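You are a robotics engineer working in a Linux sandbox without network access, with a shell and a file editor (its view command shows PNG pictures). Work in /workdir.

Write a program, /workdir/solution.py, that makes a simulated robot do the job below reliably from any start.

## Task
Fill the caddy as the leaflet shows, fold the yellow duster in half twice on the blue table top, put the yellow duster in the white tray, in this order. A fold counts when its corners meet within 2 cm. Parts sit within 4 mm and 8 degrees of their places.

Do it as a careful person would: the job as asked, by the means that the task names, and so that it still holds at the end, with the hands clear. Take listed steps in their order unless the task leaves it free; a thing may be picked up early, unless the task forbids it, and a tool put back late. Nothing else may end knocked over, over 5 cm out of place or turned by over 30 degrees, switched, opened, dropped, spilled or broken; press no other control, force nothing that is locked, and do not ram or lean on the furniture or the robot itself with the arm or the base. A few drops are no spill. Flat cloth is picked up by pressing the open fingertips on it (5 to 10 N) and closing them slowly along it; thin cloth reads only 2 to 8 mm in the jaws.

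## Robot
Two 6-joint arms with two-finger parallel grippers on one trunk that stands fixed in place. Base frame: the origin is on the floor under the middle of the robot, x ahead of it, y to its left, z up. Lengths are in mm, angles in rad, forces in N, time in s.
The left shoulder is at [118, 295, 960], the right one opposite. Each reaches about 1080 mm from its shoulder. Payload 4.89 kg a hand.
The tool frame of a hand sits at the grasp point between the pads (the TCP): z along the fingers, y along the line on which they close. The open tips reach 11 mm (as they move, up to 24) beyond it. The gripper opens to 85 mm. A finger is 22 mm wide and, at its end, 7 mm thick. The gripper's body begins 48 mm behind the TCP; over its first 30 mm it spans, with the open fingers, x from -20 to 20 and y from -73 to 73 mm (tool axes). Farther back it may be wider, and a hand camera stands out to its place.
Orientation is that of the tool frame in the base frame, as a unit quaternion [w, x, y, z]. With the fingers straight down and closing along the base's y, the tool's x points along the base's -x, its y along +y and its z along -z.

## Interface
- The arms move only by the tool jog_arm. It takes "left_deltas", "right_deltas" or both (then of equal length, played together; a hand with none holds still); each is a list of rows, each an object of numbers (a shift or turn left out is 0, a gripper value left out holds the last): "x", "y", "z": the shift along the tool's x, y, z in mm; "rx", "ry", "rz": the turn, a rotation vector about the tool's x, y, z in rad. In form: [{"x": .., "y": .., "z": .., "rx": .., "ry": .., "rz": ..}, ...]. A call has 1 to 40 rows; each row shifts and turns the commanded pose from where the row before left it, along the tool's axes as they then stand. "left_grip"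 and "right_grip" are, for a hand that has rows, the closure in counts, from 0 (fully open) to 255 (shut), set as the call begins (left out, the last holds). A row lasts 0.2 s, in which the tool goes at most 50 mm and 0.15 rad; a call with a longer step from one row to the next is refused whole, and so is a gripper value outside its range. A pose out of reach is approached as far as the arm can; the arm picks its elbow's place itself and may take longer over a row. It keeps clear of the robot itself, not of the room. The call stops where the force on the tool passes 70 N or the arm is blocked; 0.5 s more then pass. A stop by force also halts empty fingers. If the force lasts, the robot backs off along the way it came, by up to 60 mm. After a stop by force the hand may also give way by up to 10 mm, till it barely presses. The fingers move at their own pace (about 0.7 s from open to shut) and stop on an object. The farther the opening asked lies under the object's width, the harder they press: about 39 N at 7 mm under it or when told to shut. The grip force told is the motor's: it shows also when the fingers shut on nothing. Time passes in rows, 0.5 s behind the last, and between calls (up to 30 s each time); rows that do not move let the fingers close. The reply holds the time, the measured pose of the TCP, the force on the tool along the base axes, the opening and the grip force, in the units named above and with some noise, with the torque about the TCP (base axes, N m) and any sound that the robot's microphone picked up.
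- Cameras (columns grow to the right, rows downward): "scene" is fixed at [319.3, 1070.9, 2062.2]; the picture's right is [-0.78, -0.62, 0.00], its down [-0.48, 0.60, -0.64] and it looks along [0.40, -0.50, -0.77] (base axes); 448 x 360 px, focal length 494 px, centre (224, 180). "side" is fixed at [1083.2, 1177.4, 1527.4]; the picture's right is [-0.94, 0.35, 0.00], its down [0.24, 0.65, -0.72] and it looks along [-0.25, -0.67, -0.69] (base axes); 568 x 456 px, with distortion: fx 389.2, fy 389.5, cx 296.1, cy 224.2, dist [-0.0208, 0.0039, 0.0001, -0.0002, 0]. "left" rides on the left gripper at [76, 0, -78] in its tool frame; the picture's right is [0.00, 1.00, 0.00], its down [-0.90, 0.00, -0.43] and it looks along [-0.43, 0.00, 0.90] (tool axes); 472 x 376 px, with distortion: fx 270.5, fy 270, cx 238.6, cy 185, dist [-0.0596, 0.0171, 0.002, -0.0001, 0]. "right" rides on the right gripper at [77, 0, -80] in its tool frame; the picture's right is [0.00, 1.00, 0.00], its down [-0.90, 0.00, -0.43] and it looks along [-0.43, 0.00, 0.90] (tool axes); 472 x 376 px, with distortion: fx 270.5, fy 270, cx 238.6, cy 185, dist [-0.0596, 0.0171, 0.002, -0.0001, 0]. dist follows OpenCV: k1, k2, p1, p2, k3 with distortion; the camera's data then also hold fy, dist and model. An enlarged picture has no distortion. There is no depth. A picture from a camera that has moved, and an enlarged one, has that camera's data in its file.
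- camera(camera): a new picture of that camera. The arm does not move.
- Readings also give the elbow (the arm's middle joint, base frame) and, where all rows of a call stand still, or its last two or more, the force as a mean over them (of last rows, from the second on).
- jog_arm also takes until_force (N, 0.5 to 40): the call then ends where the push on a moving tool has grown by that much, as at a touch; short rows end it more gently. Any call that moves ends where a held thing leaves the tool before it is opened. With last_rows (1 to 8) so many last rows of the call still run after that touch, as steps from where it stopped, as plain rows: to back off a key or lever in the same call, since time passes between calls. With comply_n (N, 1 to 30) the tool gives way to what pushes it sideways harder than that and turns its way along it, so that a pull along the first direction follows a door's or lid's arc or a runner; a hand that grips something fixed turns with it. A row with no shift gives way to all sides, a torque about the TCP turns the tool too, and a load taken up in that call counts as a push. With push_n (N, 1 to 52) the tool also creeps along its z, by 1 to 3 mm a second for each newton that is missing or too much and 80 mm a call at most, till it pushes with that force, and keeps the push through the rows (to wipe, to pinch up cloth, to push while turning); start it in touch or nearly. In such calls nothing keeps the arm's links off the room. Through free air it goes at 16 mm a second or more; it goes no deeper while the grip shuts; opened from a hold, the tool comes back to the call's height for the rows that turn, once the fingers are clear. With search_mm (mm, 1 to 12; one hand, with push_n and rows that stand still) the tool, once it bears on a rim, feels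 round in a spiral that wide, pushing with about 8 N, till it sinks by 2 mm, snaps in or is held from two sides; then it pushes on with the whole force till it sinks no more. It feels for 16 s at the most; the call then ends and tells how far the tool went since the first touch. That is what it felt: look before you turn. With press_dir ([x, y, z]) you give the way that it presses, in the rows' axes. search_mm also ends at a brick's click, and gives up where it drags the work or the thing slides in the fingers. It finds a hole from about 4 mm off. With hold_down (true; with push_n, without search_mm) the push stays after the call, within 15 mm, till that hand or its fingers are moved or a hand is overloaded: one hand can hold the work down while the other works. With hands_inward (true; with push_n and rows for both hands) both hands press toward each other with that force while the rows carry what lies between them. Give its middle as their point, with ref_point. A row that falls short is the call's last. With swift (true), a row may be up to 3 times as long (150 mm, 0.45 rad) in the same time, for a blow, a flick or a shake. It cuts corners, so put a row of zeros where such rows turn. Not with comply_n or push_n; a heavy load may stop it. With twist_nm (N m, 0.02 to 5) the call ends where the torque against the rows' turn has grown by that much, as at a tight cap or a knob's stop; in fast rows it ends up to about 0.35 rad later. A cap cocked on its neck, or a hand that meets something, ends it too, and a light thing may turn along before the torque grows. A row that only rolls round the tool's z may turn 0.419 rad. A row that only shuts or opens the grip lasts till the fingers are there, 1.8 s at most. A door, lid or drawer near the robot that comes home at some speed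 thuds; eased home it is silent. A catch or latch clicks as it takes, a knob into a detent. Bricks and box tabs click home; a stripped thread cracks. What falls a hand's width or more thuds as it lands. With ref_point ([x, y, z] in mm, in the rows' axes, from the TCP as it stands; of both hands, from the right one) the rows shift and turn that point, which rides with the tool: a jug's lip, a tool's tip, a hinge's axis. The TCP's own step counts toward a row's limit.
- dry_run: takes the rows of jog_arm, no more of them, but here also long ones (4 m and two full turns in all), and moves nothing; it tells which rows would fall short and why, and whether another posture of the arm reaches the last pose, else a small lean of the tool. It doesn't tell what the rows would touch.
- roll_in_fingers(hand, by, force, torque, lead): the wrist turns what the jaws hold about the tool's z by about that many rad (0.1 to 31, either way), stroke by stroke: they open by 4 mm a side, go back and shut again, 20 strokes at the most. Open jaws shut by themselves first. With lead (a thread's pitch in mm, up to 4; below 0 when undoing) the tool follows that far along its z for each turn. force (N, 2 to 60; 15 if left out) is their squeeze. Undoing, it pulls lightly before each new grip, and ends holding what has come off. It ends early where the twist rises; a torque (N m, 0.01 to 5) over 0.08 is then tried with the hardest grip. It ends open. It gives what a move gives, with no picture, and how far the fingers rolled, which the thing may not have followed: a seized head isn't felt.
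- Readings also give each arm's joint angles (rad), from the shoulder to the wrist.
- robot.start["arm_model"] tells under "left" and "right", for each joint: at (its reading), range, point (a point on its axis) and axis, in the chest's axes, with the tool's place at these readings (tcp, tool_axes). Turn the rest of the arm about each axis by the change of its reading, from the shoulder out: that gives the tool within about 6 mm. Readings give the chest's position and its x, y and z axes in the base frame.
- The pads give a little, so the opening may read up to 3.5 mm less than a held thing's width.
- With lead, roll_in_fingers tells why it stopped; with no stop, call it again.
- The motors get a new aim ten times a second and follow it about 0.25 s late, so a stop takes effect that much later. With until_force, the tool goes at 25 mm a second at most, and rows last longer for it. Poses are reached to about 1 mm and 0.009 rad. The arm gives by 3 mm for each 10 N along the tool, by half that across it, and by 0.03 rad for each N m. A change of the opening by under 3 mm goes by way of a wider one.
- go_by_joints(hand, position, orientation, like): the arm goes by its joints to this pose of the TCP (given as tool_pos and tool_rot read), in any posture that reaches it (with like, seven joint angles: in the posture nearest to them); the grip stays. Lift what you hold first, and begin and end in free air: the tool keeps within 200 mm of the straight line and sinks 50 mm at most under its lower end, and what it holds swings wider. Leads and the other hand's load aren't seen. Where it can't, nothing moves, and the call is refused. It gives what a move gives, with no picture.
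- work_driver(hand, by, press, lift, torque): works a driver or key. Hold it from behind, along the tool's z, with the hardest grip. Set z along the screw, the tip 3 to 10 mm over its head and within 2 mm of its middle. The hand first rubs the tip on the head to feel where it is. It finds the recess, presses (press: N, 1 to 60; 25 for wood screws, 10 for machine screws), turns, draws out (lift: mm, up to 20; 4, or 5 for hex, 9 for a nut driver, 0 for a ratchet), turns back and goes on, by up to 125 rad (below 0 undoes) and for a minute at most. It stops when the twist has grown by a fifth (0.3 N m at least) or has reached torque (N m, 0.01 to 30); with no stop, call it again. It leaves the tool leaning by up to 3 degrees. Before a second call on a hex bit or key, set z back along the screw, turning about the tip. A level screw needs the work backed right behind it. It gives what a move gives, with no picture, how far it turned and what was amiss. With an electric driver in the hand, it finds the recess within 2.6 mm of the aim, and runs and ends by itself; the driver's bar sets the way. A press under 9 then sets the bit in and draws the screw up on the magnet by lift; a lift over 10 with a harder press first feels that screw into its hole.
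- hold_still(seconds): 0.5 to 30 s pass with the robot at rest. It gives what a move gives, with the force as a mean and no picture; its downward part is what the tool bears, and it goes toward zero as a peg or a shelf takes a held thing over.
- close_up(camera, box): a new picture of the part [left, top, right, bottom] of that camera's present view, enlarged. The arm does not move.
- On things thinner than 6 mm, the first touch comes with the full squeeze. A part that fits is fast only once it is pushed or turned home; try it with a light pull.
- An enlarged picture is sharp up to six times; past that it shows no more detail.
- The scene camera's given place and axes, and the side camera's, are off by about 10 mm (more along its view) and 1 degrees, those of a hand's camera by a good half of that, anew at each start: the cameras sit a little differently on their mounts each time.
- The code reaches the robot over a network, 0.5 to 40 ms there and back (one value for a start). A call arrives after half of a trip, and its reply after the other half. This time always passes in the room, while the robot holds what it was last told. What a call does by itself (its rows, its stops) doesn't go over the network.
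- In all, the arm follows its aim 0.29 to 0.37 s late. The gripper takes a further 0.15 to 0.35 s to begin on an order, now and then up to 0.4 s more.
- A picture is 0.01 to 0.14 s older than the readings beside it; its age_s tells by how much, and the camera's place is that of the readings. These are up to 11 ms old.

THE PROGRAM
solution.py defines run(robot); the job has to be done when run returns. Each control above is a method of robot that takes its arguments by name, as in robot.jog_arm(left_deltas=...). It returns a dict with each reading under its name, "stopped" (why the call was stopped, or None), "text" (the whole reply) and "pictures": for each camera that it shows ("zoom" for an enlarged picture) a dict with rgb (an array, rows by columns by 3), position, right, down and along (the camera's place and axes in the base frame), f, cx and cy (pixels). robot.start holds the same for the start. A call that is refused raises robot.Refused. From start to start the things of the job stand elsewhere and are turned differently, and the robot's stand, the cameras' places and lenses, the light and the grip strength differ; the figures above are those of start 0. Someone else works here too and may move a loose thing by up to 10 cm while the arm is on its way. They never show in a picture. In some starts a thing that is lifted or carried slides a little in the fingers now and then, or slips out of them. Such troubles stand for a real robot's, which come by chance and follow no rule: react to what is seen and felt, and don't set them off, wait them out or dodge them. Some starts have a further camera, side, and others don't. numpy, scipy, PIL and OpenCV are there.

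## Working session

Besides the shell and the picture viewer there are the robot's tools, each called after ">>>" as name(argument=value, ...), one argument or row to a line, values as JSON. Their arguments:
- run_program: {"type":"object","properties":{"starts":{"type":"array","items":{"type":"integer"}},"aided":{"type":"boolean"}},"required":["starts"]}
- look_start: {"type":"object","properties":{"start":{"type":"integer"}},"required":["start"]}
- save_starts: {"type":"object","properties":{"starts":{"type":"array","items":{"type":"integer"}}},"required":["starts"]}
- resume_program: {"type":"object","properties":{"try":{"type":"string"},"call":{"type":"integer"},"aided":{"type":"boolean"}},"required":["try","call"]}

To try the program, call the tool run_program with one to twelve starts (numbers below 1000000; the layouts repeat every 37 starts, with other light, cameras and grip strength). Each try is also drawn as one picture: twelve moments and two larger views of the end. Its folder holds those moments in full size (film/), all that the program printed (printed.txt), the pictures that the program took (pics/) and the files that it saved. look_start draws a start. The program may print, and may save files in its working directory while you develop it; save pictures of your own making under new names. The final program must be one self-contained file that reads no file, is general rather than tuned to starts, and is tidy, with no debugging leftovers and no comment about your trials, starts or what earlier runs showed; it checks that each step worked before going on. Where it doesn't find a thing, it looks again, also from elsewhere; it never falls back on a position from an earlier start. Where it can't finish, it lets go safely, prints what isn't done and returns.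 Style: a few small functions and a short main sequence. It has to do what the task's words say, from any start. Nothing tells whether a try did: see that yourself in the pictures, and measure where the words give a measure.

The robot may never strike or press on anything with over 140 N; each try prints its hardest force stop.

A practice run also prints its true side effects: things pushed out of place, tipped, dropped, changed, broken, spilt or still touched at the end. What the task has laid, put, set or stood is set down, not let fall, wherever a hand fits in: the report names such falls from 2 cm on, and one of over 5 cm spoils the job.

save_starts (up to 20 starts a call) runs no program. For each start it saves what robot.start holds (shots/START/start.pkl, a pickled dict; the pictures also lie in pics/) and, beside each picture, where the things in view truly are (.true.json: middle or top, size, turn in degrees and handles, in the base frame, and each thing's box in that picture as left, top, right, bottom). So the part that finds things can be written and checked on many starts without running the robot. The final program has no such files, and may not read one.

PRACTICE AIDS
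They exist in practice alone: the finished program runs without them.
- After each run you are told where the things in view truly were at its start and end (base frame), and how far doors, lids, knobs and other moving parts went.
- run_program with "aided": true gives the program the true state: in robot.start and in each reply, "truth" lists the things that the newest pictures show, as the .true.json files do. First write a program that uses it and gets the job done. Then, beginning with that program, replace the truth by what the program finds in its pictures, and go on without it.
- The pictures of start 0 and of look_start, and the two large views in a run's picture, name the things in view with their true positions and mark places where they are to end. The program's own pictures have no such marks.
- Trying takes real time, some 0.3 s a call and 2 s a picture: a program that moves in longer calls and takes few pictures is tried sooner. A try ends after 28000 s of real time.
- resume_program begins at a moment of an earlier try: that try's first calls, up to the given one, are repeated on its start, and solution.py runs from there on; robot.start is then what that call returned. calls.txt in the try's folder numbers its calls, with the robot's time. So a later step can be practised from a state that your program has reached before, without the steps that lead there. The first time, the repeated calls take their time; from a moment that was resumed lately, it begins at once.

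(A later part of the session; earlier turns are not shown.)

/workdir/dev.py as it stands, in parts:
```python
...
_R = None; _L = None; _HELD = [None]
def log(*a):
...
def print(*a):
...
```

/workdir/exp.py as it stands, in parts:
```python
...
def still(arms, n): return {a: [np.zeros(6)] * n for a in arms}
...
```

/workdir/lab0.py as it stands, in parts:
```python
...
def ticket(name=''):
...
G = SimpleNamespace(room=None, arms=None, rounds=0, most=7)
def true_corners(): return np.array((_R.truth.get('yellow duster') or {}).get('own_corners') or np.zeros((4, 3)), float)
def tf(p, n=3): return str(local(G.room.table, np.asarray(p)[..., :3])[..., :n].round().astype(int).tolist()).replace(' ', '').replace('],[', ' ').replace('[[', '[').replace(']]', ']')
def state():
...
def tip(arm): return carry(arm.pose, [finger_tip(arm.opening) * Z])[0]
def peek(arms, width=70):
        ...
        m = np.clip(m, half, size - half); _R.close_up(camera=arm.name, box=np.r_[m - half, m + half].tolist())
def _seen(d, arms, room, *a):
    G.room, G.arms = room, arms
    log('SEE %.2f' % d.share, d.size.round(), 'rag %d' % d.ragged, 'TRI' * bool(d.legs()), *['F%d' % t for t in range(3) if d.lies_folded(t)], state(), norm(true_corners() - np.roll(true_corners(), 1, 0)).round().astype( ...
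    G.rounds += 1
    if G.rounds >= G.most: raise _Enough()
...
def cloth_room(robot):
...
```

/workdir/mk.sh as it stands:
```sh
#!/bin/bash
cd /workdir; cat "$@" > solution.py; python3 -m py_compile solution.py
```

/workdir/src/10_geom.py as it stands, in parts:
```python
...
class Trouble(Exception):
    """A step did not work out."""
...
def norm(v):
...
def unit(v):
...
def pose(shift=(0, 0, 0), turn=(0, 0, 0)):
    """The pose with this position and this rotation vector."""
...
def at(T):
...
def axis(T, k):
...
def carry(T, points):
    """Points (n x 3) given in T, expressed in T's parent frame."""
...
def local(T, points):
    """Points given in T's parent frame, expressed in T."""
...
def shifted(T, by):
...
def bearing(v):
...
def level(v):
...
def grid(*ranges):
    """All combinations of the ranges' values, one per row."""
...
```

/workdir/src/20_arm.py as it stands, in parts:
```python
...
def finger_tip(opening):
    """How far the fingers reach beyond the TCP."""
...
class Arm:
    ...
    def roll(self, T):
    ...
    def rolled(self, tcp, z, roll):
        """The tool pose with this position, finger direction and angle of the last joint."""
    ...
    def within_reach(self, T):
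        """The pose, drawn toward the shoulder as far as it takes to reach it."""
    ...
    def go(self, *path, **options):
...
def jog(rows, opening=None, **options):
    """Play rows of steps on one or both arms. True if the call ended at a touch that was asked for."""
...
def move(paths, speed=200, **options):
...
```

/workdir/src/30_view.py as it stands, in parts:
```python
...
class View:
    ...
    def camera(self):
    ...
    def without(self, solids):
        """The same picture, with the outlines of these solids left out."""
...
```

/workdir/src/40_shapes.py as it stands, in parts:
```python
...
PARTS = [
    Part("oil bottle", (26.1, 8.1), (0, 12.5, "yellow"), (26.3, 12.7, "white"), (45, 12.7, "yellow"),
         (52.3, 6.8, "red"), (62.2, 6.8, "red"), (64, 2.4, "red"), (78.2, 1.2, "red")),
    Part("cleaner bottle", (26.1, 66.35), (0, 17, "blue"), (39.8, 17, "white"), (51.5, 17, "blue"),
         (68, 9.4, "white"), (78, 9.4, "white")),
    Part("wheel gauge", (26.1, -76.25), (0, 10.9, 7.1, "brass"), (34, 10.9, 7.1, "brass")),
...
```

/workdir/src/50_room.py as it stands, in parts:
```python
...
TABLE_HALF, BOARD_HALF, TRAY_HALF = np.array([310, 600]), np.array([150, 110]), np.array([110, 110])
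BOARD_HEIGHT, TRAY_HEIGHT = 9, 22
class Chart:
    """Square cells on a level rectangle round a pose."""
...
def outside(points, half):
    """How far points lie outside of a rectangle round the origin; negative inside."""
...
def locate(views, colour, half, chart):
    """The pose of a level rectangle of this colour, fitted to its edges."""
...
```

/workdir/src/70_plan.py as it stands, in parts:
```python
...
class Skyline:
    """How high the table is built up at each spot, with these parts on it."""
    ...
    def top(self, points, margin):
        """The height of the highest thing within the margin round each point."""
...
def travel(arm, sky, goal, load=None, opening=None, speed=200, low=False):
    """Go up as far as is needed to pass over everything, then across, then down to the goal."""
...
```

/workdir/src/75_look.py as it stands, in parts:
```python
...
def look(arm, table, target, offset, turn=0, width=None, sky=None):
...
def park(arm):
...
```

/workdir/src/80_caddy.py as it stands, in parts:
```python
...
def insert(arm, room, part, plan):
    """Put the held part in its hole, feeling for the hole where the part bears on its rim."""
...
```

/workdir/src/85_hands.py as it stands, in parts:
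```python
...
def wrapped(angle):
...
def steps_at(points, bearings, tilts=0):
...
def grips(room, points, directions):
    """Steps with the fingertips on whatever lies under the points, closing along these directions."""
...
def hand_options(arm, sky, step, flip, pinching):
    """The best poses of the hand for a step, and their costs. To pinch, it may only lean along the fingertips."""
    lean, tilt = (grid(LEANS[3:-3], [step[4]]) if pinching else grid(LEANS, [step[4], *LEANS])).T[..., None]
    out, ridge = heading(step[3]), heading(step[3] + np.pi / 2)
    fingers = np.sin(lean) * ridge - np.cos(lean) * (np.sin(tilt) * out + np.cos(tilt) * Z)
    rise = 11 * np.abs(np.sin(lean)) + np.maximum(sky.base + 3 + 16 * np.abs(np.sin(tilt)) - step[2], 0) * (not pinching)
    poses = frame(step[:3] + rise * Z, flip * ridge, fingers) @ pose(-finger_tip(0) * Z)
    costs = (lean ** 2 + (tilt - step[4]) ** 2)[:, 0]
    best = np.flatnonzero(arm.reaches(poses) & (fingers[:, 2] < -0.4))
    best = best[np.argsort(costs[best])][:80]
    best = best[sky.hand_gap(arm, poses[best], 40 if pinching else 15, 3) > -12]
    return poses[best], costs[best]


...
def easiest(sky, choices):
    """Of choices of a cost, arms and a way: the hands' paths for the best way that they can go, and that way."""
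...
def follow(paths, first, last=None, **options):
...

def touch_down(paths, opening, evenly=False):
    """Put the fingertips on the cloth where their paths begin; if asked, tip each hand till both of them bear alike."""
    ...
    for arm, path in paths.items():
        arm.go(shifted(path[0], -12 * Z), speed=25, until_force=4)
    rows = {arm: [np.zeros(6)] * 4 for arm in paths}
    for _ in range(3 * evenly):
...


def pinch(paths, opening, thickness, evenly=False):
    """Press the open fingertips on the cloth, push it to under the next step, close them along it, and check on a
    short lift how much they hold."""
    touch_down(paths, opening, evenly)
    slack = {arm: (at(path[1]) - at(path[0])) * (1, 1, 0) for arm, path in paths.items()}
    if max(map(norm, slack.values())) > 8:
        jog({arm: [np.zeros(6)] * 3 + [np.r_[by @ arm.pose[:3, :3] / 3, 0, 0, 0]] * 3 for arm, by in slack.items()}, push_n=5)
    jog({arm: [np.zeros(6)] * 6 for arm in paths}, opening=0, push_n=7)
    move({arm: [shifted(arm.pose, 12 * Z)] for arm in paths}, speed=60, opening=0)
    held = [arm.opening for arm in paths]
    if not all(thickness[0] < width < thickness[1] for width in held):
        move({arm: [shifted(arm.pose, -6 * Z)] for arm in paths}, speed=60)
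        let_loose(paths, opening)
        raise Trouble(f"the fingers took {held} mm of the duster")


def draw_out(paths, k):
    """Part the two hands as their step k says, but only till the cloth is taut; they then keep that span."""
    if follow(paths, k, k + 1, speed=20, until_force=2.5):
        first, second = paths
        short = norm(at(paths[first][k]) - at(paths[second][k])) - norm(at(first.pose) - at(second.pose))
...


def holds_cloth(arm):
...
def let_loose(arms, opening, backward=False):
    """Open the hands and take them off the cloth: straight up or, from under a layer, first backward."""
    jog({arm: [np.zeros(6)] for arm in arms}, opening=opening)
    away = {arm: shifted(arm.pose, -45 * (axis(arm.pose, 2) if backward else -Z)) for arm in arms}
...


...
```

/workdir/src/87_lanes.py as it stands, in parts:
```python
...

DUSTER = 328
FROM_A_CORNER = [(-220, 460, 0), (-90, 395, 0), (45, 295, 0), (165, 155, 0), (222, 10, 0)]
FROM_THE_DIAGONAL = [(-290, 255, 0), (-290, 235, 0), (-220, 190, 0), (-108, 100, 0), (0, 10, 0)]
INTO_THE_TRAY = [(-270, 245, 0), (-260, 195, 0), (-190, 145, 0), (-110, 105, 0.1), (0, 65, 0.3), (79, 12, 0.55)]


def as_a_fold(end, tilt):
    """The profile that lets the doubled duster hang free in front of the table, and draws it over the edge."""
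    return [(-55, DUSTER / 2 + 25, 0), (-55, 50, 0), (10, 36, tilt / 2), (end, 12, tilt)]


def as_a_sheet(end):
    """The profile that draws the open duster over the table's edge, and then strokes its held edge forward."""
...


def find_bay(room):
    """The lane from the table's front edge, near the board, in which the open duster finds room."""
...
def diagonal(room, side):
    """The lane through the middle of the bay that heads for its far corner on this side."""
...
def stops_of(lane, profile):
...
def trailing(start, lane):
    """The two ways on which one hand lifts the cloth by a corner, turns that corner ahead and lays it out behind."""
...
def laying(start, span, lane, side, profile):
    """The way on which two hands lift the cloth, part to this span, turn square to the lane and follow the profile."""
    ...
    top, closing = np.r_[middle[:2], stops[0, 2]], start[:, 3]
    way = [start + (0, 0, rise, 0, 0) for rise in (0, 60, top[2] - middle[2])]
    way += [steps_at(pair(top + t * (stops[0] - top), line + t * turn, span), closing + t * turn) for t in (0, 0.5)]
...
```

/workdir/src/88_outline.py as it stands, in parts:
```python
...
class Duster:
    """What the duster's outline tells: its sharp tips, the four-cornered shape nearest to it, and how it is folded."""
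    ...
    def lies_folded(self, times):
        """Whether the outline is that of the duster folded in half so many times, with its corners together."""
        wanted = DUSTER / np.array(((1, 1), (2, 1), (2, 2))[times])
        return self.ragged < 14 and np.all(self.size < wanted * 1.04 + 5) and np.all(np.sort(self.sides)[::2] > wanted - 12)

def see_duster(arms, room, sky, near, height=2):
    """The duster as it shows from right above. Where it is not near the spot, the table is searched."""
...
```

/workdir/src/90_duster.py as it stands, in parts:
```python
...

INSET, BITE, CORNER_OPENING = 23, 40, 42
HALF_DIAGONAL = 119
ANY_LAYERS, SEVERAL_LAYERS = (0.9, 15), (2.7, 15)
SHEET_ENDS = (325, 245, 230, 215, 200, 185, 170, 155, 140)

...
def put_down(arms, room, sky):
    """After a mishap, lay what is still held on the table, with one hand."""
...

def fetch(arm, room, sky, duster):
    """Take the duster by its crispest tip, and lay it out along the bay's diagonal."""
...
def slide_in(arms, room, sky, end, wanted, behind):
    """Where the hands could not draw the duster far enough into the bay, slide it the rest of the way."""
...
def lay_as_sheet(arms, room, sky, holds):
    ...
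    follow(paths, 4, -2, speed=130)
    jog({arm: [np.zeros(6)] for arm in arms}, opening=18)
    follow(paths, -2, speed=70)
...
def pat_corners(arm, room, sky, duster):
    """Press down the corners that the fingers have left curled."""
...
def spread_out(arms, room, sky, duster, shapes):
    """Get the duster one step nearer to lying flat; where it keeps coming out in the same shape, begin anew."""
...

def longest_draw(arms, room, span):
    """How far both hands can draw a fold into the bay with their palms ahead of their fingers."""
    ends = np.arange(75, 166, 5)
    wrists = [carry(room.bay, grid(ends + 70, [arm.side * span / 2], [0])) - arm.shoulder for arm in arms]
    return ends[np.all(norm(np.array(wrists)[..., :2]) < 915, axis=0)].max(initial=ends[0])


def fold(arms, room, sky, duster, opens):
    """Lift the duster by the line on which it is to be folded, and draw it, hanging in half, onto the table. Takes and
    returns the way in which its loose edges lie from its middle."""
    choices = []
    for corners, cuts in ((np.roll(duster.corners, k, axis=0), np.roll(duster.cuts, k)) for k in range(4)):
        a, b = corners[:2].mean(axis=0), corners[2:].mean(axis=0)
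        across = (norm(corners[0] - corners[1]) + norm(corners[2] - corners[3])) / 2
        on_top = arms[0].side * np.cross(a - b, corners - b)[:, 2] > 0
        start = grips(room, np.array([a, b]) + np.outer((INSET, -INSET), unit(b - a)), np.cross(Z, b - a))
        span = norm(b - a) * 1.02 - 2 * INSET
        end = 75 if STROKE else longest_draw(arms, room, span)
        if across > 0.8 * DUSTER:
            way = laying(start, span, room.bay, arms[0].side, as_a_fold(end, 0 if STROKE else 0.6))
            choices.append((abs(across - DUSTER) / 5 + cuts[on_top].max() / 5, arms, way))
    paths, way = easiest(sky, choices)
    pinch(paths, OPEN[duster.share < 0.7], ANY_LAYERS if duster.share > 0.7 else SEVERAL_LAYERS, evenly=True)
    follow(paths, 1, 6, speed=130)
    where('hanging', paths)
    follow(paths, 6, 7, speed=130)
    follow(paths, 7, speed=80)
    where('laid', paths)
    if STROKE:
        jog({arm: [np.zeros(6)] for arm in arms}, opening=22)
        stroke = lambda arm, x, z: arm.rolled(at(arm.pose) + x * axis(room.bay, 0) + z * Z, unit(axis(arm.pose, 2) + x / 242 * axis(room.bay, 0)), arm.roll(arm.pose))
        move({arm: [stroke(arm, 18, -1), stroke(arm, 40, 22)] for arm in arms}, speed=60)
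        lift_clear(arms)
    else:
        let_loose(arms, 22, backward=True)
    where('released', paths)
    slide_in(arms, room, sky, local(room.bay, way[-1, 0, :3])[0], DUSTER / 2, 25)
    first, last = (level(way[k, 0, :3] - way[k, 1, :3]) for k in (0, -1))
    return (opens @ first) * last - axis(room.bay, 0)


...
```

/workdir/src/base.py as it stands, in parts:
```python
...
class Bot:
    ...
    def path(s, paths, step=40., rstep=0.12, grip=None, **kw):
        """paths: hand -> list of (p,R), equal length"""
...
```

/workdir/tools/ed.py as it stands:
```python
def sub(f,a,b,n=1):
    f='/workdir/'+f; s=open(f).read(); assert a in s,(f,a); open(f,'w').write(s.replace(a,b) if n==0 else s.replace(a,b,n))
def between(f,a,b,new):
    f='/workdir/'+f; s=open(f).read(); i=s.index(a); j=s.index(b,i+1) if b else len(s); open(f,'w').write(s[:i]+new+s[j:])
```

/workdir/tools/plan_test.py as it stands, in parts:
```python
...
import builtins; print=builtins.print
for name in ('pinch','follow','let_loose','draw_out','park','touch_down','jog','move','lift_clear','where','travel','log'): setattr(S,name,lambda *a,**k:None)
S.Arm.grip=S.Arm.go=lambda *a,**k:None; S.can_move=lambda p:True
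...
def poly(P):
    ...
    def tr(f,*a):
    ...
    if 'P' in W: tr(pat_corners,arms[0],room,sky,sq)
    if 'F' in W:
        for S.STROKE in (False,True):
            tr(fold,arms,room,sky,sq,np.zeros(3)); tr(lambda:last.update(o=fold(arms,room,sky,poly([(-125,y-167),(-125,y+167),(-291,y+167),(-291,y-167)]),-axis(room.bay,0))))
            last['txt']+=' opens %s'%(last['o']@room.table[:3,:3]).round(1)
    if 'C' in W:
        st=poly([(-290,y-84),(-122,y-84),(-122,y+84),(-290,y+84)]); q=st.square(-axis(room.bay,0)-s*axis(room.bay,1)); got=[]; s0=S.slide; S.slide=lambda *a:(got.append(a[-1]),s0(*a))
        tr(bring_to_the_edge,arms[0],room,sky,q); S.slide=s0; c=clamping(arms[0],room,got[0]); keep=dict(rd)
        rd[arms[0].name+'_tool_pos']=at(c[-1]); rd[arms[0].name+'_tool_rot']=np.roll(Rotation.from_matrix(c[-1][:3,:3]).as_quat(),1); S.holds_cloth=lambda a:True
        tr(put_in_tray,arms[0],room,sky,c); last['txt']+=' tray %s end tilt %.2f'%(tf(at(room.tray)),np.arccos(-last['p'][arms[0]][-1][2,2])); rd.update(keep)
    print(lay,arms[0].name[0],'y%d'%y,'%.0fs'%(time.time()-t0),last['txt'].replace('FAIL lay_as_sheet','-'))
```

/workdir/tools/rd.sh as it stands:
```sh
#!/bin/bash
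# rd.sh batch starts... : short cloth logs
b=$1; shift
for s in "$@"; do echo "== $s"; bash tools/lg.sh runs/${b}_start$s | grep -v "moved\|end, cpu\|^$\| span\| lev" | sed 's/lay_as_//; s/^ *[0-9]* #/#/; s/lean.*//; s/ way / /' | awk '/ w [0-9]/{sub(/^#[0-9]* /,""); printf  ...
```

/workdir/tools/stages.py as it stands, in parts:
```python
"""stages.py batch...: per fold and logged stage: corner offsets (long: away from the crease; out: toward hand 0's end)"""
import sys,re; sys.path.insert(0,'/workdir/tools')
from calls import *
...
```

```bash
cd /workdir; mkdir -p old/v048; cp src/8[5-9]*.py src/9*.py exp.py lab0.py old/v048/
cat > /tmp/e.py <<'EOF'
import sys; sys.path.insert(0,'/workdir/tools')
from ed import *
f='src/85_hands.py'
between(f,'def pinch(','def draw_out','''def pinch(paths, opening, thickness, evenly=False):
    """Press the open fingertips on the cloth, push it to under the next step, close them along it, and check on a
    short lift how much they hold. An even pinch only gathers a ridge under pressure, and shuts on it without."""
    touch_down(paths, opening, evenly)
    slack = {arm: (at(path[1]) - at(path[0])) * (1, 1, 0) for arm, path in paths.items()}
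    if max(map(norm, slack.values())) > 8:
        jog({arm: [np.zeros(6)] * 3 + [np.r_[by @ arm.pose[:3, :3] / 3, 0, 0, 0]] * 3 for arm, by in slack.items()}, push_n=5)
    jog(still(paths, 6), opening=20 * evenly, push_n=7)
    if evenly:
        rise(paths, 3.5)
        jog(still(paths), opening=0)
    rise(paths, 12, opening=0)
    held = [arm.opening for arm in paths]
    if not all(thickness[0] < width < thickness[1] for width in held):
        rise(paths, -6)
        let_loose(paths, opening)
        raise Trouble(f"the fingers took {held} mm of the duster")


''')
sub(f,'def touch_down(','''def still(arms, count=1):
    return {arm: [np.zeros(6)] * count for arm in arms}


def rise(arms, by, **options):
    move({arm: [shifted(arm.pose, by * Z)] for arm in arms}, speed=60, **options)


def touch_down(''')
sub(f,"rows = {arm: [np.zeros(6)] * 4 for arm in paths}","rows = still(paths, 4)")
sub(f,"jog({arm: [np.zeros(6)] for arm in arms}, opening=opening)","jog(still(arms), opening=opening)")
sub(f,"    rise = 11 * np.abs","    lift = 11 * np.abs"); sub(f,"step[:3] + rise * Z","step[:3] + lift * Z")
f='src/87_lanes.py'
sub(f,"start + (0, 0, rise, 0, 0) for rise in","start + (0, 0, z, 0, 0) for z in")
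between(f,"INTO_THE_TRAY =","\n\n\ndef as_a_fold","")
sub(f,"(0, 10, 0)]\n\n\n\n","(0, 10, 0)]\n\n\n")
between(f,"def as_a_fold","def as_a_sheet",'''def as_a_fold(end):
    """The profile that lets the doubled duster hang free in front of the table, and draws it over the edge."""
    return [(-55, DUSTER / 2 + 25, 0), (-55, 50, 0), (10, 36, 0.2), (end, 11, 0.4)]


def into_the_tray(taken):
    """The profile that draws the square along the tray's diagonal by a corner, of which the hand has taken so much."""
    hang, end = 2 * HALF_DIAGONAL - taken, HALF_DIAGONAL + 12 - taken
    return [(-250, hang + 45, 0), (-230, hang, 0), (-170, 0.75 * hang, 0), (-100, 0.55 * hang, 0.1), (end - 60, 55, 0.3), (end, 14, 0.5)]


''')
sub(f,"DUSTER = 328","DUSTER, HALF_DIAGONAL = 328, 119")
f='src/90_duster.py'
sub(f,"INSET, BITE, CORNER_OPENING = 23, 40, 42\nHALF_DIAGONAL = 119\n","INSET, CORNER_OPENING, FOLD_OPENING = 23, 42, 45\nTRAY_INSET, TRAY_OPENING, TRAY_TILT, TRAY_EVENLY = 42, 48, 0, True\n")
sub(f,"ANY_LAYERS, SEVERAL_LAYERS = (0.9, 15), (2.7, 15)","ANY_LAYERS, SEVERAL_LAYERS = (0.9, 15), (2.3, 15)")
sub(f,"jog({arm: [np.zeros(6)] for arm in arms}, opening=18)","jog(still(arms), opening=18)")
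between(f,"def longest_draw",None,'''def longest_draw(arms, room, span):
    """How far both hands can draw a fold into the bay with their palms ahead of their fingers."""
    ends = np.arange(100, DUSTER / 2 + 22, 5)
    wrists = [carry(room.bay, grid(ends + 45, [arm.side * span / 2], [0])) - arm.shoulder for arm in arms]
    return ends[np.all(norm(np.array(wrists)[..., :2]) < 925, axis=0)].max(initial=ends[0])


def fold(arms, room, sky, duster, opens):
    """Lift the duster by the line on which it is to be folded, and draw it, hanging in half, onto the table. Takes and
    returns the way in which its loose edges lie from its middle."""
    choices = []
    for corners, cuts in ((np.roll(duster.corners, k, axis=0), np.roll(duster.cuts, k)) for k in range(4)):
        a, b = corners[:2].mean(axis=0), corners[2:].mean(axis=0)
        across = (norm(corners[0] - corners[1]) + norm(corners[2] - corners[3])) / 2
        on_top = arms[0].side * np.cross(a - b, corners - b)[:, 2] > 0
        start = grips(room, np.array([a, b]) + np.outer((INSET, -INSET), unit(b - a)), np.cross(Z, b - a))
        span = norm(b - a) * 1.02 - 2 * INSET
        if across > 0.8 * DUSTER:
            way = laying(start, span, room.bay, arms[0].side, as_a_fold(longest_draw(arms, room, span)))
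            choices.append((abs(across - DUSTER) / 5 + cuts[on_top].max() / 5 + 2 * abs(unit(b - a) @ axis(room.bay, 0)), arms, way))
    paths, way = easiest(sky, choices)
    pinch(paths, FOLD_OPENING, ANY_LAYERS if duster.share > 0.7 else SEVERAL_LAYERS, evenly=True)
    follow(paths, 1, 7, speed=130)
    follow(paths, 7, speed=80)
    let_loose(arms, 22, backward=True)
    slide_in(arms, room, sky, local(room.bay, way[-1, 0, :3])[0], DUSTER / 2 + 20, 30)
    first, last = (level(way[k, 0, :3] - way[k, 1, :3]) for k in (0, -1))
    return (opens @ first) * last - axis(room.bay, 0)


def find_tray(arm, room, sky):
    view = look(arm, room.table, at(room.tray), (-60, 0, 450), sky=sky)
    room.tray = locate([view], "white", TRAY_HALF, Chart(room.tray, (260, 260), 4))


def put_in_tray(arm, room, sky, duster, opens):
    """Take the folded duster where its four corners meet, and draw it into the tray along a diagonal; returns the way
    in which these corners then lie."""
    k = np.argmax(duster.corners @ opens)
    out, choices = level(duster.corners[k] - duster.corners[k - 2]), []
    start, profile = grips(room, duster.corners[[k]] - TRAY_INSET * out, out) + (0, 0, 0, 0, TRAY_TILT), into_the_tray(TRAY_INSET + TRAY_OPENING / 2)
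    lift = [start, start + (0, 0, 60, 0, 0), start + np.r_[-80 * out[:2], profile[0][1], 0, 0]]
    for lane in room.tray @ pose((4 - TRAY_HEIGHT) * Z, np.outer(np.arange(1, 8, 2) * np.pi / 4, Z)):
        turn = wrapped(bearing(axis(lane, 0)) - bearing(out))
        way = lift + [steps_at(carry(lane, [(x, 0, z)]), bearing(out) + turn, tilt) for x, z, tilt in profile]
        run_up = carry(lane, grid(np.linspace(-260, -170, 5), [-50, 0, 50], [0]))
        choices.append((0.3 * abs(turn) + 20 * np.mean(sky.top(run_up, 10) > sky.base + 30), [arm], way))
    paths, way = easiest(sky, choices)
    pinch(paths, TRAY_OPENING, SEVERAL_LAYERS, evenly=TRAY_EVENLY)
    follow(paths, 1, 4, speed=150)
    follow(paths, 4, speed=100)
    let_loose(paths, 22, backward=True)
    return level(way[-1, 0, :3] - way[-2, 0, :3])


def in_the_tray(room, duster):
    return outside(local(room.tray, duster.outline), TRAY_HALF).max() < -3


def fold_and_put_away(arms, room):
    """Look at the duster, take the step that its shape calls for, and so on till it lies folded in the tray."""
    room.duster[:], room.bay = False, find_bay(room)
    middle = carry(room.bay, [DUSTER / 2 * X])[0]
    near, made, shapes, patted, opens = middle, 0, [], False, np.zeros(3)
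    for _ in range(30):
        sky = Skyline(room, PARTS)
        try:
            duster = see_duster(arms, room, sky, near, 2 + 3 * made)
            folds = max((times for times in range(made + 1) if duster.lies_folded(times)), default=None)
            near, made = middle, folds or 0
            if duster.share > 0.97 and duster.ragged < 22 and not patted:
                patted = True
                pat_corners(arms[0], room, sky, duster)
            elif folds is None:
                patted = False
                spread_out(arms, room, sky, duster, shapes)
            elif folds < 2:
                made += 1
                opens = fold(arms, room, sky, duster, opens * folds)
            else:
                find_tray(arms[0], room, sky)
                if in_the_tray(room, duster):
                    return
                opens, near = put_in_tray(arms[0], room, sky, duster, opens), at(room.tray)
        except Trouble as trouble:
            print(trouble)
            with suppress(Trouble):
                put_down(arms, room, sky)
    print("the duster does not lie folded twice in the tray")
''')
EOF
python3 /tmp/e.py; grep -h "SEE" runs/041_start*/log.txt | awk '$4>0.93' | cut -c1-150 | head -60; grep -n "def put_down" -A14 src/90_duster.py | head -3; bash tools/rd.sh 041 6 | tail -12
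```

```text
  309 #145 SEE 1.01 [334. 338.] rag 11  F0 [38,-200,14 -286,-194,7 -283,140,1 50,117,1] [317 324 334 334]
  351 #172 SEE 1.02 [335. 337.] rag 8  F0 [43,-203,9 -286,-195,4 -283,140,1 52,121,2] [324 329 335 335]
  333 #165 SEE 0.99 [331. 333.] rag 22  [41,-184,22 -248,-192,25 -293,122,1 19,126,18] [311 289 318 312]
  378 #186 SEE 1.01 [335. 336.] rag 5  F0 [-253,-226,1 76,-201,1 45,128,15 -274,103,1] [330 330 331 320]
  419 #213 SEE 1.02 [334. 337.] rag 4  F0 [-253,-227,1 76,-203,1 54,129,10 -276,105,2] [333 330 333 331]
  278 #140 SEE 0.95 [326. 329.] rag 13  [28,-183,6 17,130,15 -306,126,1 -295,-201,2] [324 313 323 328]
  341 #171 SEE 1.00 [331. 336.] rag 14  [-262,-235,6 33,-195,1 27,129,1 -299,87,3] [325 298 325 329]
  382 #198 SEE 1.01 [333. 335.] rag 11  F0 [-262,-237,4 40,-198,1 30,129,1 -299,91,4] [330 304 328 331]
  314 #151 SEE 0.98 [332. 334.] rag 26  [64,-178,16 -257,-167,10 -261,152,1 30,114,16] [293 321 319 293]
  375 #181 SEE 1.02 [334. 336.] rag 6  F0 [-304,-196,1 27,-185,5 23,138,14 -302,130,5] [325 332 323 326]
  418 #208 SEE 1.02 [335. 336.] rag 8  F0 [-305,-196,1 26,-188,1 29,137,9 -302,132,6] [329 331 325 332]
  366 #179 SEE 0.99 [333. 335.] rag 13  F0 [-282,118,1 27,131,18 64,-195,1 -250,-201,17] [321 310 329 314]
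  406 #206 SEE 1.00 [334. 337.] rag 13  F0 [-281,122,1 25,132,14 64,-195,1 -255,-206,12] [329 306 330 319]
  359 #193 SEE 0.98 [337. 348.] rag 23  [20,-216,16 -301,-186,15 -282,115,3 50,89,3] [307 322 302 333]
  416 #223 SEE 0.98 [322. 336.] rag 5  F0 [-302,-194,3 28,-199,8 28,100,19 -289,114,13] [308 330 299 317]
  454 #250 SEE 0.99 [324. 339.] rag 6  [-301,-194,3 31,-200,6 39,104,17 -289,115,12] [309 332 304 328]
  514 #280 SEE 1.02 [339. 350.] rag 19  [55,-175,17 -263,-178,14 -268,148,3 47,149,6] [324 318 326 315]
  552 #307 SEE 1.02 [340. 349.] rag 17  [66,-170,13 -264,-181,13 -278,150,13 44,150,9] [321 330 331 322]
  339 #163 SEE 1.01 [334. 337.] rag 11  F0 [-263,-205,2 -252,117,21 69,125,11 69,-192,2] [331 323 321 317]
  377 #190 SEE 1.02 [335. 338.] rag 7  F0 [-262,-206,2 -256,122,13 72,126,6 70,-199,2] [332 328 328 325]
  303 #147 SEE 1.01 [334. 335.] rag 17  [29,-199,12 -301,-196,5 -307,130,1 28,136,1] [335 330 326 336]
  344 #174 SEE 1.01 [333. 336.] rag 15  [32,-199,9 -302,-197,5 -307,132,1 28,136,1] [335 334 329 335]
  406 #204 SEE 1.01 [332. 334.] rag 11  F0 [-302,-197,1 24,-192,13 30,137,9 -305,134,3] [331 326 330 335]
  447 #231 SEE 1.01 [333. 336.] rag 16  [-303,-198,1 31,-194,9 32,138,5 -304,135,3] [332 334 332 336]
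  510 #261 SEE 1.01 [335. 337.] rag 5  F0 [10,-206,13 -317,-176,0 -293,150,1 41,126,1] [333 329 328 335]
  551 #288 SEE 1.02 [333. 337.] rag 4  F0 [15,-206,8 -317,-176,0 -293,152,1 43,127,1] [335 334 329 336]
  290 #138 SEE 0.99 [331. 336.] rag 8  F0 [31,-211,18 -292,-216,0 -293,120,0 28,106,14] [317 324 336 322]
  330 #165 SEE 1.00 [334. 335.] rag 6  F0 [35,-214,11 -292,-217,0 -293,120,0 37,111,11] [325 327 337 330]
17:def put_down(arms, room, sky):
18-    """After a mishap, lay what is still held on the table, with one hand."""
19-    holding = list(filter(holds_cloth, arms))[:1]
== 6
#45 variant 1 which 0 36 stroke True (70, 70)
#52 SEE 0.24 [167. 215.] rag 52 [-116,-30,1 -71,-96,23 -240,-58,1 -226,34,1]
#53 triangle rl [-101,-82 -219,23] [17,-177 -265,105]  w 2.2/10 2.5/24
#73 SEE 0.46 [225. 441.] rag 158 TRI [-256,-195,2 44,-184,25 -264,-181,3 -258,124,1]
#74 sheet rl [-240,-192 -268,93] [-130,-188 -130,116] 
#80 stop: stopped in row 3 (right hand): the held thing left the tool; the commanded pose is now the measured one
#80 !! a move stopped in row 3 (right hand): the held thing left the tool; the commanded pose is now the measured one
#98 !! the duster was not found
#116 !! the duster was not found
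#134 !! the duster was not found
```

```bash
cd /workdir; python3 tools/calls.py 041_6 76 92 | cut -c1-220
```

```text
76 151.7 {'right': 2, 'left': 2}  l tip[-268.6   91.2   32.1] w42.6 g0 F[0.  0.1 0.2] r tip[-239.6 -192.8   30.1] w42.3 g0 F[-0.2  0.9  0. ] 
77 153.7 {'right': 8, 'until_force': 4}  r tip[-238.9 -191.8    2.7] w42.3 g0 F[ 0.2 -0.1  2.2] stopped in row 8 (right h
78 155.9 {'left': 9, 'until_force': 4}  l tip[-267.9   91.3    3.3] w42.6 g0 F[ 0.5 -0.3  1.3] stopped in row 9 (left ha
79 162.5 {'right': 6, 'left': 6, 'right_grip': 255, 'left_grip': 255, 'push_n': 7}  l tip[-267.4   91.2    2.9] w3.4 g24 F[-1.1 -0.5  6.8] r tip[-239.1 -191.5    2.2] w4.6 g3 F[-0.2  1.2  7.1] 
80 163.7 {'right': 3, 'left': 3, 'right_grip': 255, 'left_grip': 255}  l tip[-268.3   92.1    7.6] w3.4 g25 F[-0.3 -0.3  0.4] r tip[-240.  -191.5    9. ] w0.0 g20 F[-0.2 -0.4 -0.2] stopped in row 3 (right h
81 165.1 {'right': 1, 'right_grip': 135}  r tip[-240.  -191.6   10.8] w40.1 g0 F[0.1 0.  0.6] 
82 166.7 {'right': 5}  r tip[-239.8 -191.8   55.2] w40.1 g0 F[ 0.8 -0.1 -0.5] 
83 168.1 {'right': 4}  r tip[-253.2 -199.5  115. ] w40.1 g0 F[-0.7 -0.1  0.4] 
84 169.5 {'left': 4}  l tip[-282.3   93.5   67.8] w3.4 g25 F[ 0.   0.3 -0.4] 
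85 171.7 {'right': 8}  r tip[-299.8 -157.8  337.7] w40.1 g0 F[ 0.   0.2 -0.3] 
86 176.1 {'left': 18}  l tip[-941.1  476.3  335. ] w3.4 g25 F[-0.1 -0.3 -1. ] 
87 178.8 {'right': 10, 'right_grip': 0}  r tip[-123.7  -37.9  362.2] w84.5 g0 F[0.7 0.4 1.2] 
88 179.8 {'seconds': 0.5}  l tip[-940.8  476.2  335.2] w3.4 g24 F[ 0.   0.2 -0.5] r tip[-123.8  -37.9  362.1] w84.5 g0 F[ 0.8 -0.2  0.1] 
90 182.7 {'right': 10, 'right_grip': 0}  r tip[ -79.1 -349.3  366.2] w84.5 g0 F[-0.7 -0.1  0.5] 
91 183.7 {'seconds': 0.5}  l tip[-940.9  476.4  335.3] w3.4 g25 F[0.5 0.  0.1] r tip[ -79.2 -349.1  366.3] w84.5 g0 F[-0.2 -0.6 -0.5] 
```

```bash
cd /workdir; cat > /tmp/e.py <<'EOF'
import sys; sys.path.insert(0,'/workdir/tools')
from ed import *
f='src/90_duster.py'
between(f,'def put_down(','def fetch','''def put_down(arms, room, sky):
    """After a mishap, let go of the duster where it lies, or first lay it on the table with a hand that still holds it."""
    holding = [arm for arm in arms if holds_cloth(arm) and at(arm.pose)[2] > sky.base + 60][:1]
    let_loose([arm for arm in arms if arm not in holding], 40)
    for arm in holding:
        park(arms[arm is arms[0]])
        start = steps_at(carry(arm.pose, [finger_tip(0) * Z]) + 30 * Z, bearing(axis(arm.pose, 1)))
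        try:
            follow(easiest(sky, [(0, [arm], way) for way in trailing(start, diagonal(room, arm.side))])[0], 1, speed=150)
        except Trouble:
            spots = np.r_[[at(arm.pose) * (1, 1, 0) + (sky.base + 400) * Z], stops_of(room.bay, ONTO_A_HEAP)]
            leaning = unit(0.5 * level(spots[-1] - arm.shoulder) - Z)
            arm.go(*(arm.within_reach(arm.rolled(spot, leaning, arm.roll(arm.pose))) for spot in spots), speed=150)
        let_loose([arm], 40)


''')
sub('src/87_lanes.py',"FROM_THE_DIAGONAL =","ONTO_A_HEAP = [(130, 400, 0), (130, 150, 0), (110, 45, 0)]\nFROM_THE_DIAGONAL =")
sub('src/88_outline.py',"self.ragged < 14 and np.all(self.size < wanted * 1.04 + 5) and np.all(np.sort(self.sides)[::2] > wanted - 12)","self.ragged < 16 and np.all(self.size < wanted * 1.04 + 8) and np.all(np.sort(self.sides)[::2] > wanted - 12)")
sub('lab0.py',"d.size.round(), 'rag %d'","d.size.round(), d.sides.round().astype(int), 'cuts', d.cuts.round().astype(int), 'rag %d'")
sub('lab0.py',"if d.lies_folded(t)]","if _lies(d, t)]")
sub('lab0.py',"def _seen(","_lies = Duster.lies_folded\ndef _seen(")
between('tools/plan_test.py',"    if 'F' in W:","    print(lay,arms[0].name[0]",'''    if 'F' in W:
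        tr(fold,arms,room,sky,sq,np.zeros(3)); tr(lambda:last.update(o=fold(arms,room,sky,poly([(-125,y-167),(-125,y+167),(-291,y+167),(-291,y-167)]),-axis(room.bay,0))))
        last['txt']+=' opens %s'%(last['o']@room.table[:3,:3]).round(1)
    if 'C' in W:
        st=poly([(-290,y-84),(-122,y-84),(-122,y+84),(-290,y+84)])
        for sg in (1,-1): tr(put_in_tray,arms[0],room,sky,st,-axis(room.bay,0)+sg*axis(room.bay,1))
        last['txt']+=' tray %s'%tf(at(room.tray))
''')
sub('tools/plan_test.py',"'lift_clear',","'lift_clear','rise',")
EOF
python3 /tmp/e.py
cat > exp.py <<'EOF'

_MOST = 4
def where(tag, paths):
    arm = next(iter(paths)); _R.camera(camera=arm.name)
    log('  ' + tag, state(), 'tips', tf([tip(a) for a in paths]), *['w%.1f' % a.opening for a in paths])
_follow = follow
def follow(paths, first, last=None, **k):
    r = _follow(paths, first, last, **k); caller = sys._getframe(1).f_code.co_name
    if caller in ('fold', 'put_in_tray') and last is None: where('laid', paths)
    if caller == 'put_in_tray' and last: where('hanging', paths)
    return r
Duster.lies_folded = lambda d, t: _lies(d, t) if t == 0 else (0.42 < d.share < 0.6 and d.size[0] < 200, d.share < 0.34 and d.size[1] < 205)[t - 1]
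_put = put_in_tray
def put_in_tray(arm, room, sky, duster, opens):
    G.opens = _put(arm, room, sky, duster, opens); return G.opens
def _run(robot):
    global FOLD_OPENING, TRAY_INSET, TRAY_OPENING, TRAY_TILT, TRAY_EVENLY
    arms, room = cloth_room(robot)
    k = ticket(arms[0].name); G.most = 13
    TRAY_INSET, TRAY_OPENING, TRAY_TILT, TRAY_EVENLY = ((42, 48, 0, True), (50, 60, 0, False), (30, 46, 0.14, True))[k % 3]
    log('variant', k, TRAY_INSET, TRAY_OPENING, TRAY_TILT, TRAY_EVENLY)
    fold_and_put_away(arms, room)
    sky = Skyline(room, PARTS); arm = arms[0]; C = true_corners(); peek([arm], 60) if 0 else None
    c = C.mean(axis=0) - 22 * G.opens
    look(arm, room.table, c, (-120, 0, 200), sky=sky, width=120)
    way = [grips(room, c[None], G.opens) + (0, 0, z, 0, 0) for z in (4, 40)]
    path = easiest(sky, [(0, [arm], way)])[0][arm]
    travel(arm, sky, path[1], opening=12); arm.go(shifted(path[0], -12 * Z), speed=25, until_force=9); arm.go(shifted(arm.pose, 40 * Z))
    look(arm, room.table, c, (-120, 0, 200), sky=sky, width=120); log('patted', state())
EOF
./mk.sh src/[0-9]*.py dev.py lab0.py exp.py; OFFLINE=1 python3 tools/plan_test.py FC 15 7 10 17 6 28 4
```

```text
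15 l y-32 2s  | lr -121,109 -121,-173>-125,112 -125,-176 [22, 16] | lr -148,-32 -268,-32>-145,30 -145,-94 [31, 22] | l -175,-32>-156,-32 [0] opens [-1. -1.  0.] | l -260,22>-28,-295 [29] | l -260,-86>-102,-401 [29] tray [-65,-348]
7 l y-32 3s  | lr -121,109 -121,-173>-125,112 -125,-176 [22, 22] | lr -148,-32 -268,-32>-125,30 -125,-94 [31, 27] opens [-1. -1.  0.] | l -260,22>-61,-358 [31] | l -260,-86>-61,-358 [31] tray [-110,-401]
10 l y-32 2s  | lr -121,109 -121,-173>-125,112 -125,-176 [22, 16] | lr -148,-32 -268,-32>-145,30 -145,-94 [31, 22] | l -175,-32>-156,-32 [0] opens [-1. -1.  0.] | l -260,22>-11,-355 [26] | l -260,-86>-91,-457 [32] tray [-51,-406]
17 r y-32 3s  | rl 20,-32 -262,-32>-210,-176 -210,112 [22, 11] | r -240,-32>-156,-32 [0] | rl -148,-32 -268,-32>-210,-94 -210,30 [33, 18] | r -240,-32>-156,-32 [0] opens [-1.  1.  0.] | r -260,22>-197,-333 [28] | r -260,-86>-187,-425 [28] tray [-146,-374]
6 r y-32 2s  | rl 20,-32 -262,-32>-210,-176 -210,112 [22, 14] | r -240,-32>-156,-32 [0] | rl -148,-32 -268,-32>-210,-94 -210,30 [33, 23] | r -240,-32>-156,-32 [0] opens [-1.  1.  0.] | r -260,22>-122,-320 [28] | r -260,-86>-172,-397 [28] tray [-108,-384]
28 r y-32 2s  | rl 20,-32 -262,-32>-210,-176 -210,112 [22, 11] | r -240,-32>-156,-32 [0] | rl -148,-32 -268,-32>-210,-94 -210,30 [33, 18] | r -240,-32>-156,-32 [0] opens [-1.  1.  0.] | r -260,22>-138,-306 [28] | r -260,-86>-159,-396 [28] tray [-104,-361]
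4 r y-32 2s  | rl 20,-32 -262,-32>-210,-176 -210,112 [22, 11] | r -240,-32>-156,-32 [0] | rl -148,-32 -268,-32>-210,-94 -210,30 [33, 18] | r -240,-32>-156,-32 [0] opens [-1.  1.  0.] | r -260,22>-143,-374 [28] | r -260,-86>-172,-462 [28] tray [-114,-432]
```

```bash
cd /workdir; grep -H "way fold" runs/03[5-9]_start{17,6,28,4,12,18}/log.txt runs/04[01]_start{17,6,28,4,12,18}/log.txt 2>/dev/null | cut -c6-150; python3 tools/stages.py 039_17 039_28 040_4 040_17 041_12 041_18 041_28| cut -c1-170
```

```text
038_start17/log.txt:  354 #182  way fold rl [41,-31 -243,-21] [-125,-186 -125,106] lean [[7, 34], [0, 22]]
038_start17/log.txt:  413 #210  way fold rl [-131,-41 -241,-40] [-145,-97 -145,17] lean [[22, 39], [22, 23]]
038_start6/log.txt:  279 #147  way fold rl [0,-49 -283,-28] [-163,-190 -163,102] lean [[0, 34], [7, 29]]
038_start6/log.txt:  339 #175  way fold rl [-156,-50 -274,-45] [-163,-105 -163,17] lean [[22, 38], [14, 30]]
037_start28/log.txt:  410 #209  way fold rl [18,-39 -268,-29] [-125,-187 -125,107] lean [[0, 34], [0, 22]]
036_start4/log.txt:  337 #173  way fold rl [1,-34 -287,-35] [-125,-179 -125,107] lean [[0, 34], [0, 29]]
036_start4/log.txt:  393 #195  way fold rl [-119,-37 -237,-32] [-145,-94 -145,22] lean [[22, 45], [14, 23]]
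037_start4/log.txt:  317 #155  way fold rl [14,-36 -272,-34] [-125,-183 -125,111] lean [[0, 34], [0, 29]]
038_start12/log.txt:  347 #176  way fold rl [4,-24 -286,-15] [-125,-181 -125,117] lean [[0, 34], [0, 29]]
038_start12/log.txt:  401 #202  way fold rl [-124,-34 -243,-33] [-145,-93 -145,29] lean [[22, 45], [14, 23]]
038_start18/log.txt:  350 #176  way fold rl [15,-35 -271,-27] [-125,-187 -125,107] lean [[0, 34], [0, 29]]
041_start17/log.txt:  382 #199  way fold rl [22,-39 -259,-71] [-235,-177 -235,113] lean [[0, 34], [7, 0]]
041_start17/log.txt:  485 #259  way fold rl [-162,-29 -282,-30] [-235,-93 -235,29] lean [[22, 46], [14, 7]]
041_start4/log.txt:  551 #289  way fold rl [5,-37 -281,-16] [-235,-179 -235,115] lean [[0, 0], [0, 0]]
041_start4/log.txt:  654 #349  way fold rl [-148,-37 -265,-33] [-235,-92 -235,28] lean [[22, 22], [14, 14]]
041_start18/log.txt:  418 #209  way fold rl [7,-31 -279,-30] [-235,-178 -235,114] lean [[0, 34], [0, 0]]
041_start18/log.txt:  525 #271  way fold rl [-167,-34 -273,-32] [-235,-86 -235,22] lean [[22, 46], [22, 14]]
041_18 F1 o71 w 3.4 4.2
   hanging  | +3  +9 z-4/-2 | -9  -4 z-8/15  x-364 z189,188 tilt 0,0 w3.4,3.2
   laid     | +5  +6 z-53/-54 |+18  -3 z-48/-61  x-234 z12,11 tilt 0,34 w3.4,3.2
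   released | +4  +5 z-67/-66 |+14  -4 z-57/-69  
   SEE      | -2  +4 z 3/ 1 |-11  -9 z 4/ 1   0.47 [158. 340.] rag 6 [-29
   SEE      | -1  +4 z 3/ 1 |-11  -9 z 4/ 1   0.47 [156. 337.] rag 4 [-29
041_18 F2 o70 w 6.1 7.7
   hanging  long 1,5,6,-12 out 6,-1,-1,-4 z 15,13,11,-1 S23 x-364 z194,191 tilt 0,7 w4.0,5.2
   laid     long -5,-3,1,7 out 4,-1,2,-5 z -47,-49,-47,-28 S24 x-235 z15,18 tilt 0,42 w4.0,5.2
   released long -38,-9,-20,66 out 14,11,-22,-3 z -739,-739,-739,-739 S105 
```

```bash
cd /workdir; cat > /tmp/e.py <<'EOF'
import sys; sys.path.insert(0,'/workdir/tools')
from ed import *
f='src/90_duster.py'
between(f,'def longest_draw(','def fold(','')
between(f,"        if across > 0.8 * DUSTER:","    paths, way = easiest",'''        cost = abs(across - DUSTER) / 5 + cuts[on_top].max() / 5 + 2 * abs(unit(b - a) @ axis(room.bay, 0))
        for end in FOLD_ENDS if across > 0.8 * DUSTER else ():
            choices.append((cost - end / 15, arms, laying(start, span, room.bay, arms[0].side, as_a_fold(end))))
''')
sub(f,"DUSTER / 2 + 20, 30)","FOLD_ENDS[1], 30)")
sub(f,"SHEET_ENDS = (325, 245, 230, 215, 200, 185, 170, 155, 140)","SHEET_ENDS, FOLD_ENDS = (325, *range(245, 139, -15)), (185, 172, 160, 145, 130)")
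EOF
python3 /tmp/e.py; ./mk.sh src/[0-9]*.py dev.py lab0.py exp.py; OFFLINE=1 python3 tools/plan_test.py F 15 7 10 17 6 28 4; rm -rf /tmp/queue; mkdir /tmp/queue
```

```text
15 l y-32 2s  | lr -121,109 -121,-173>-125,112 -125,-176 [22, 16] | lr -148,-32 -268,-32>-125,30 -125,-94 [27, 26] opens [-1. -1.  0.]
7 l y-32 2s  | lr -121,109 -121,-173>-125,112 -125,-176 [22, 22] | lr -148,-32 -268,-32>-125,30 -125,-94 [31, 27] opens [-1. -1.  0.]
10 l y-32 2s  | lr -121,109 -121,-173>-125,112 -125,-176 [22, 16] | lr -148,-32 -268,-32>-125,30 -125,-94 [27, 26] opens [-1. -1.  0.]
17 r y-32 2s  | rl 20,-32 -262,-32>-125,-176 -125,112 [22, 29] | rl -148,-32 -268,-32>-125,-94 -125,30 [27, 29] opens [-1.  1.  0.]
6 r y-32 2s  | rl 20,-32 -262,-32>-125,-176 -125,112 [22, 45] | rl -148,-32 -268,-32>-138,-94 -138,30 [30, 45] opens [-1.  1.  0.]
28 r y-32 2s  | rl 20,-32 -262,-32>-125,-176 -125,112 [22, 29] | rl -148,-32 -268,-32>-125,-94 -125,30 [27, 29] opens [-1.  1.  0.]
4 r y-32 2s  | rl 20,-32 -262,-32>-125,-176 -125,112 [22, 29] | rl -148,-32 -268,-32>-125,-94 -125,30 [30, 30] opens [-1.  1.  0.]
```

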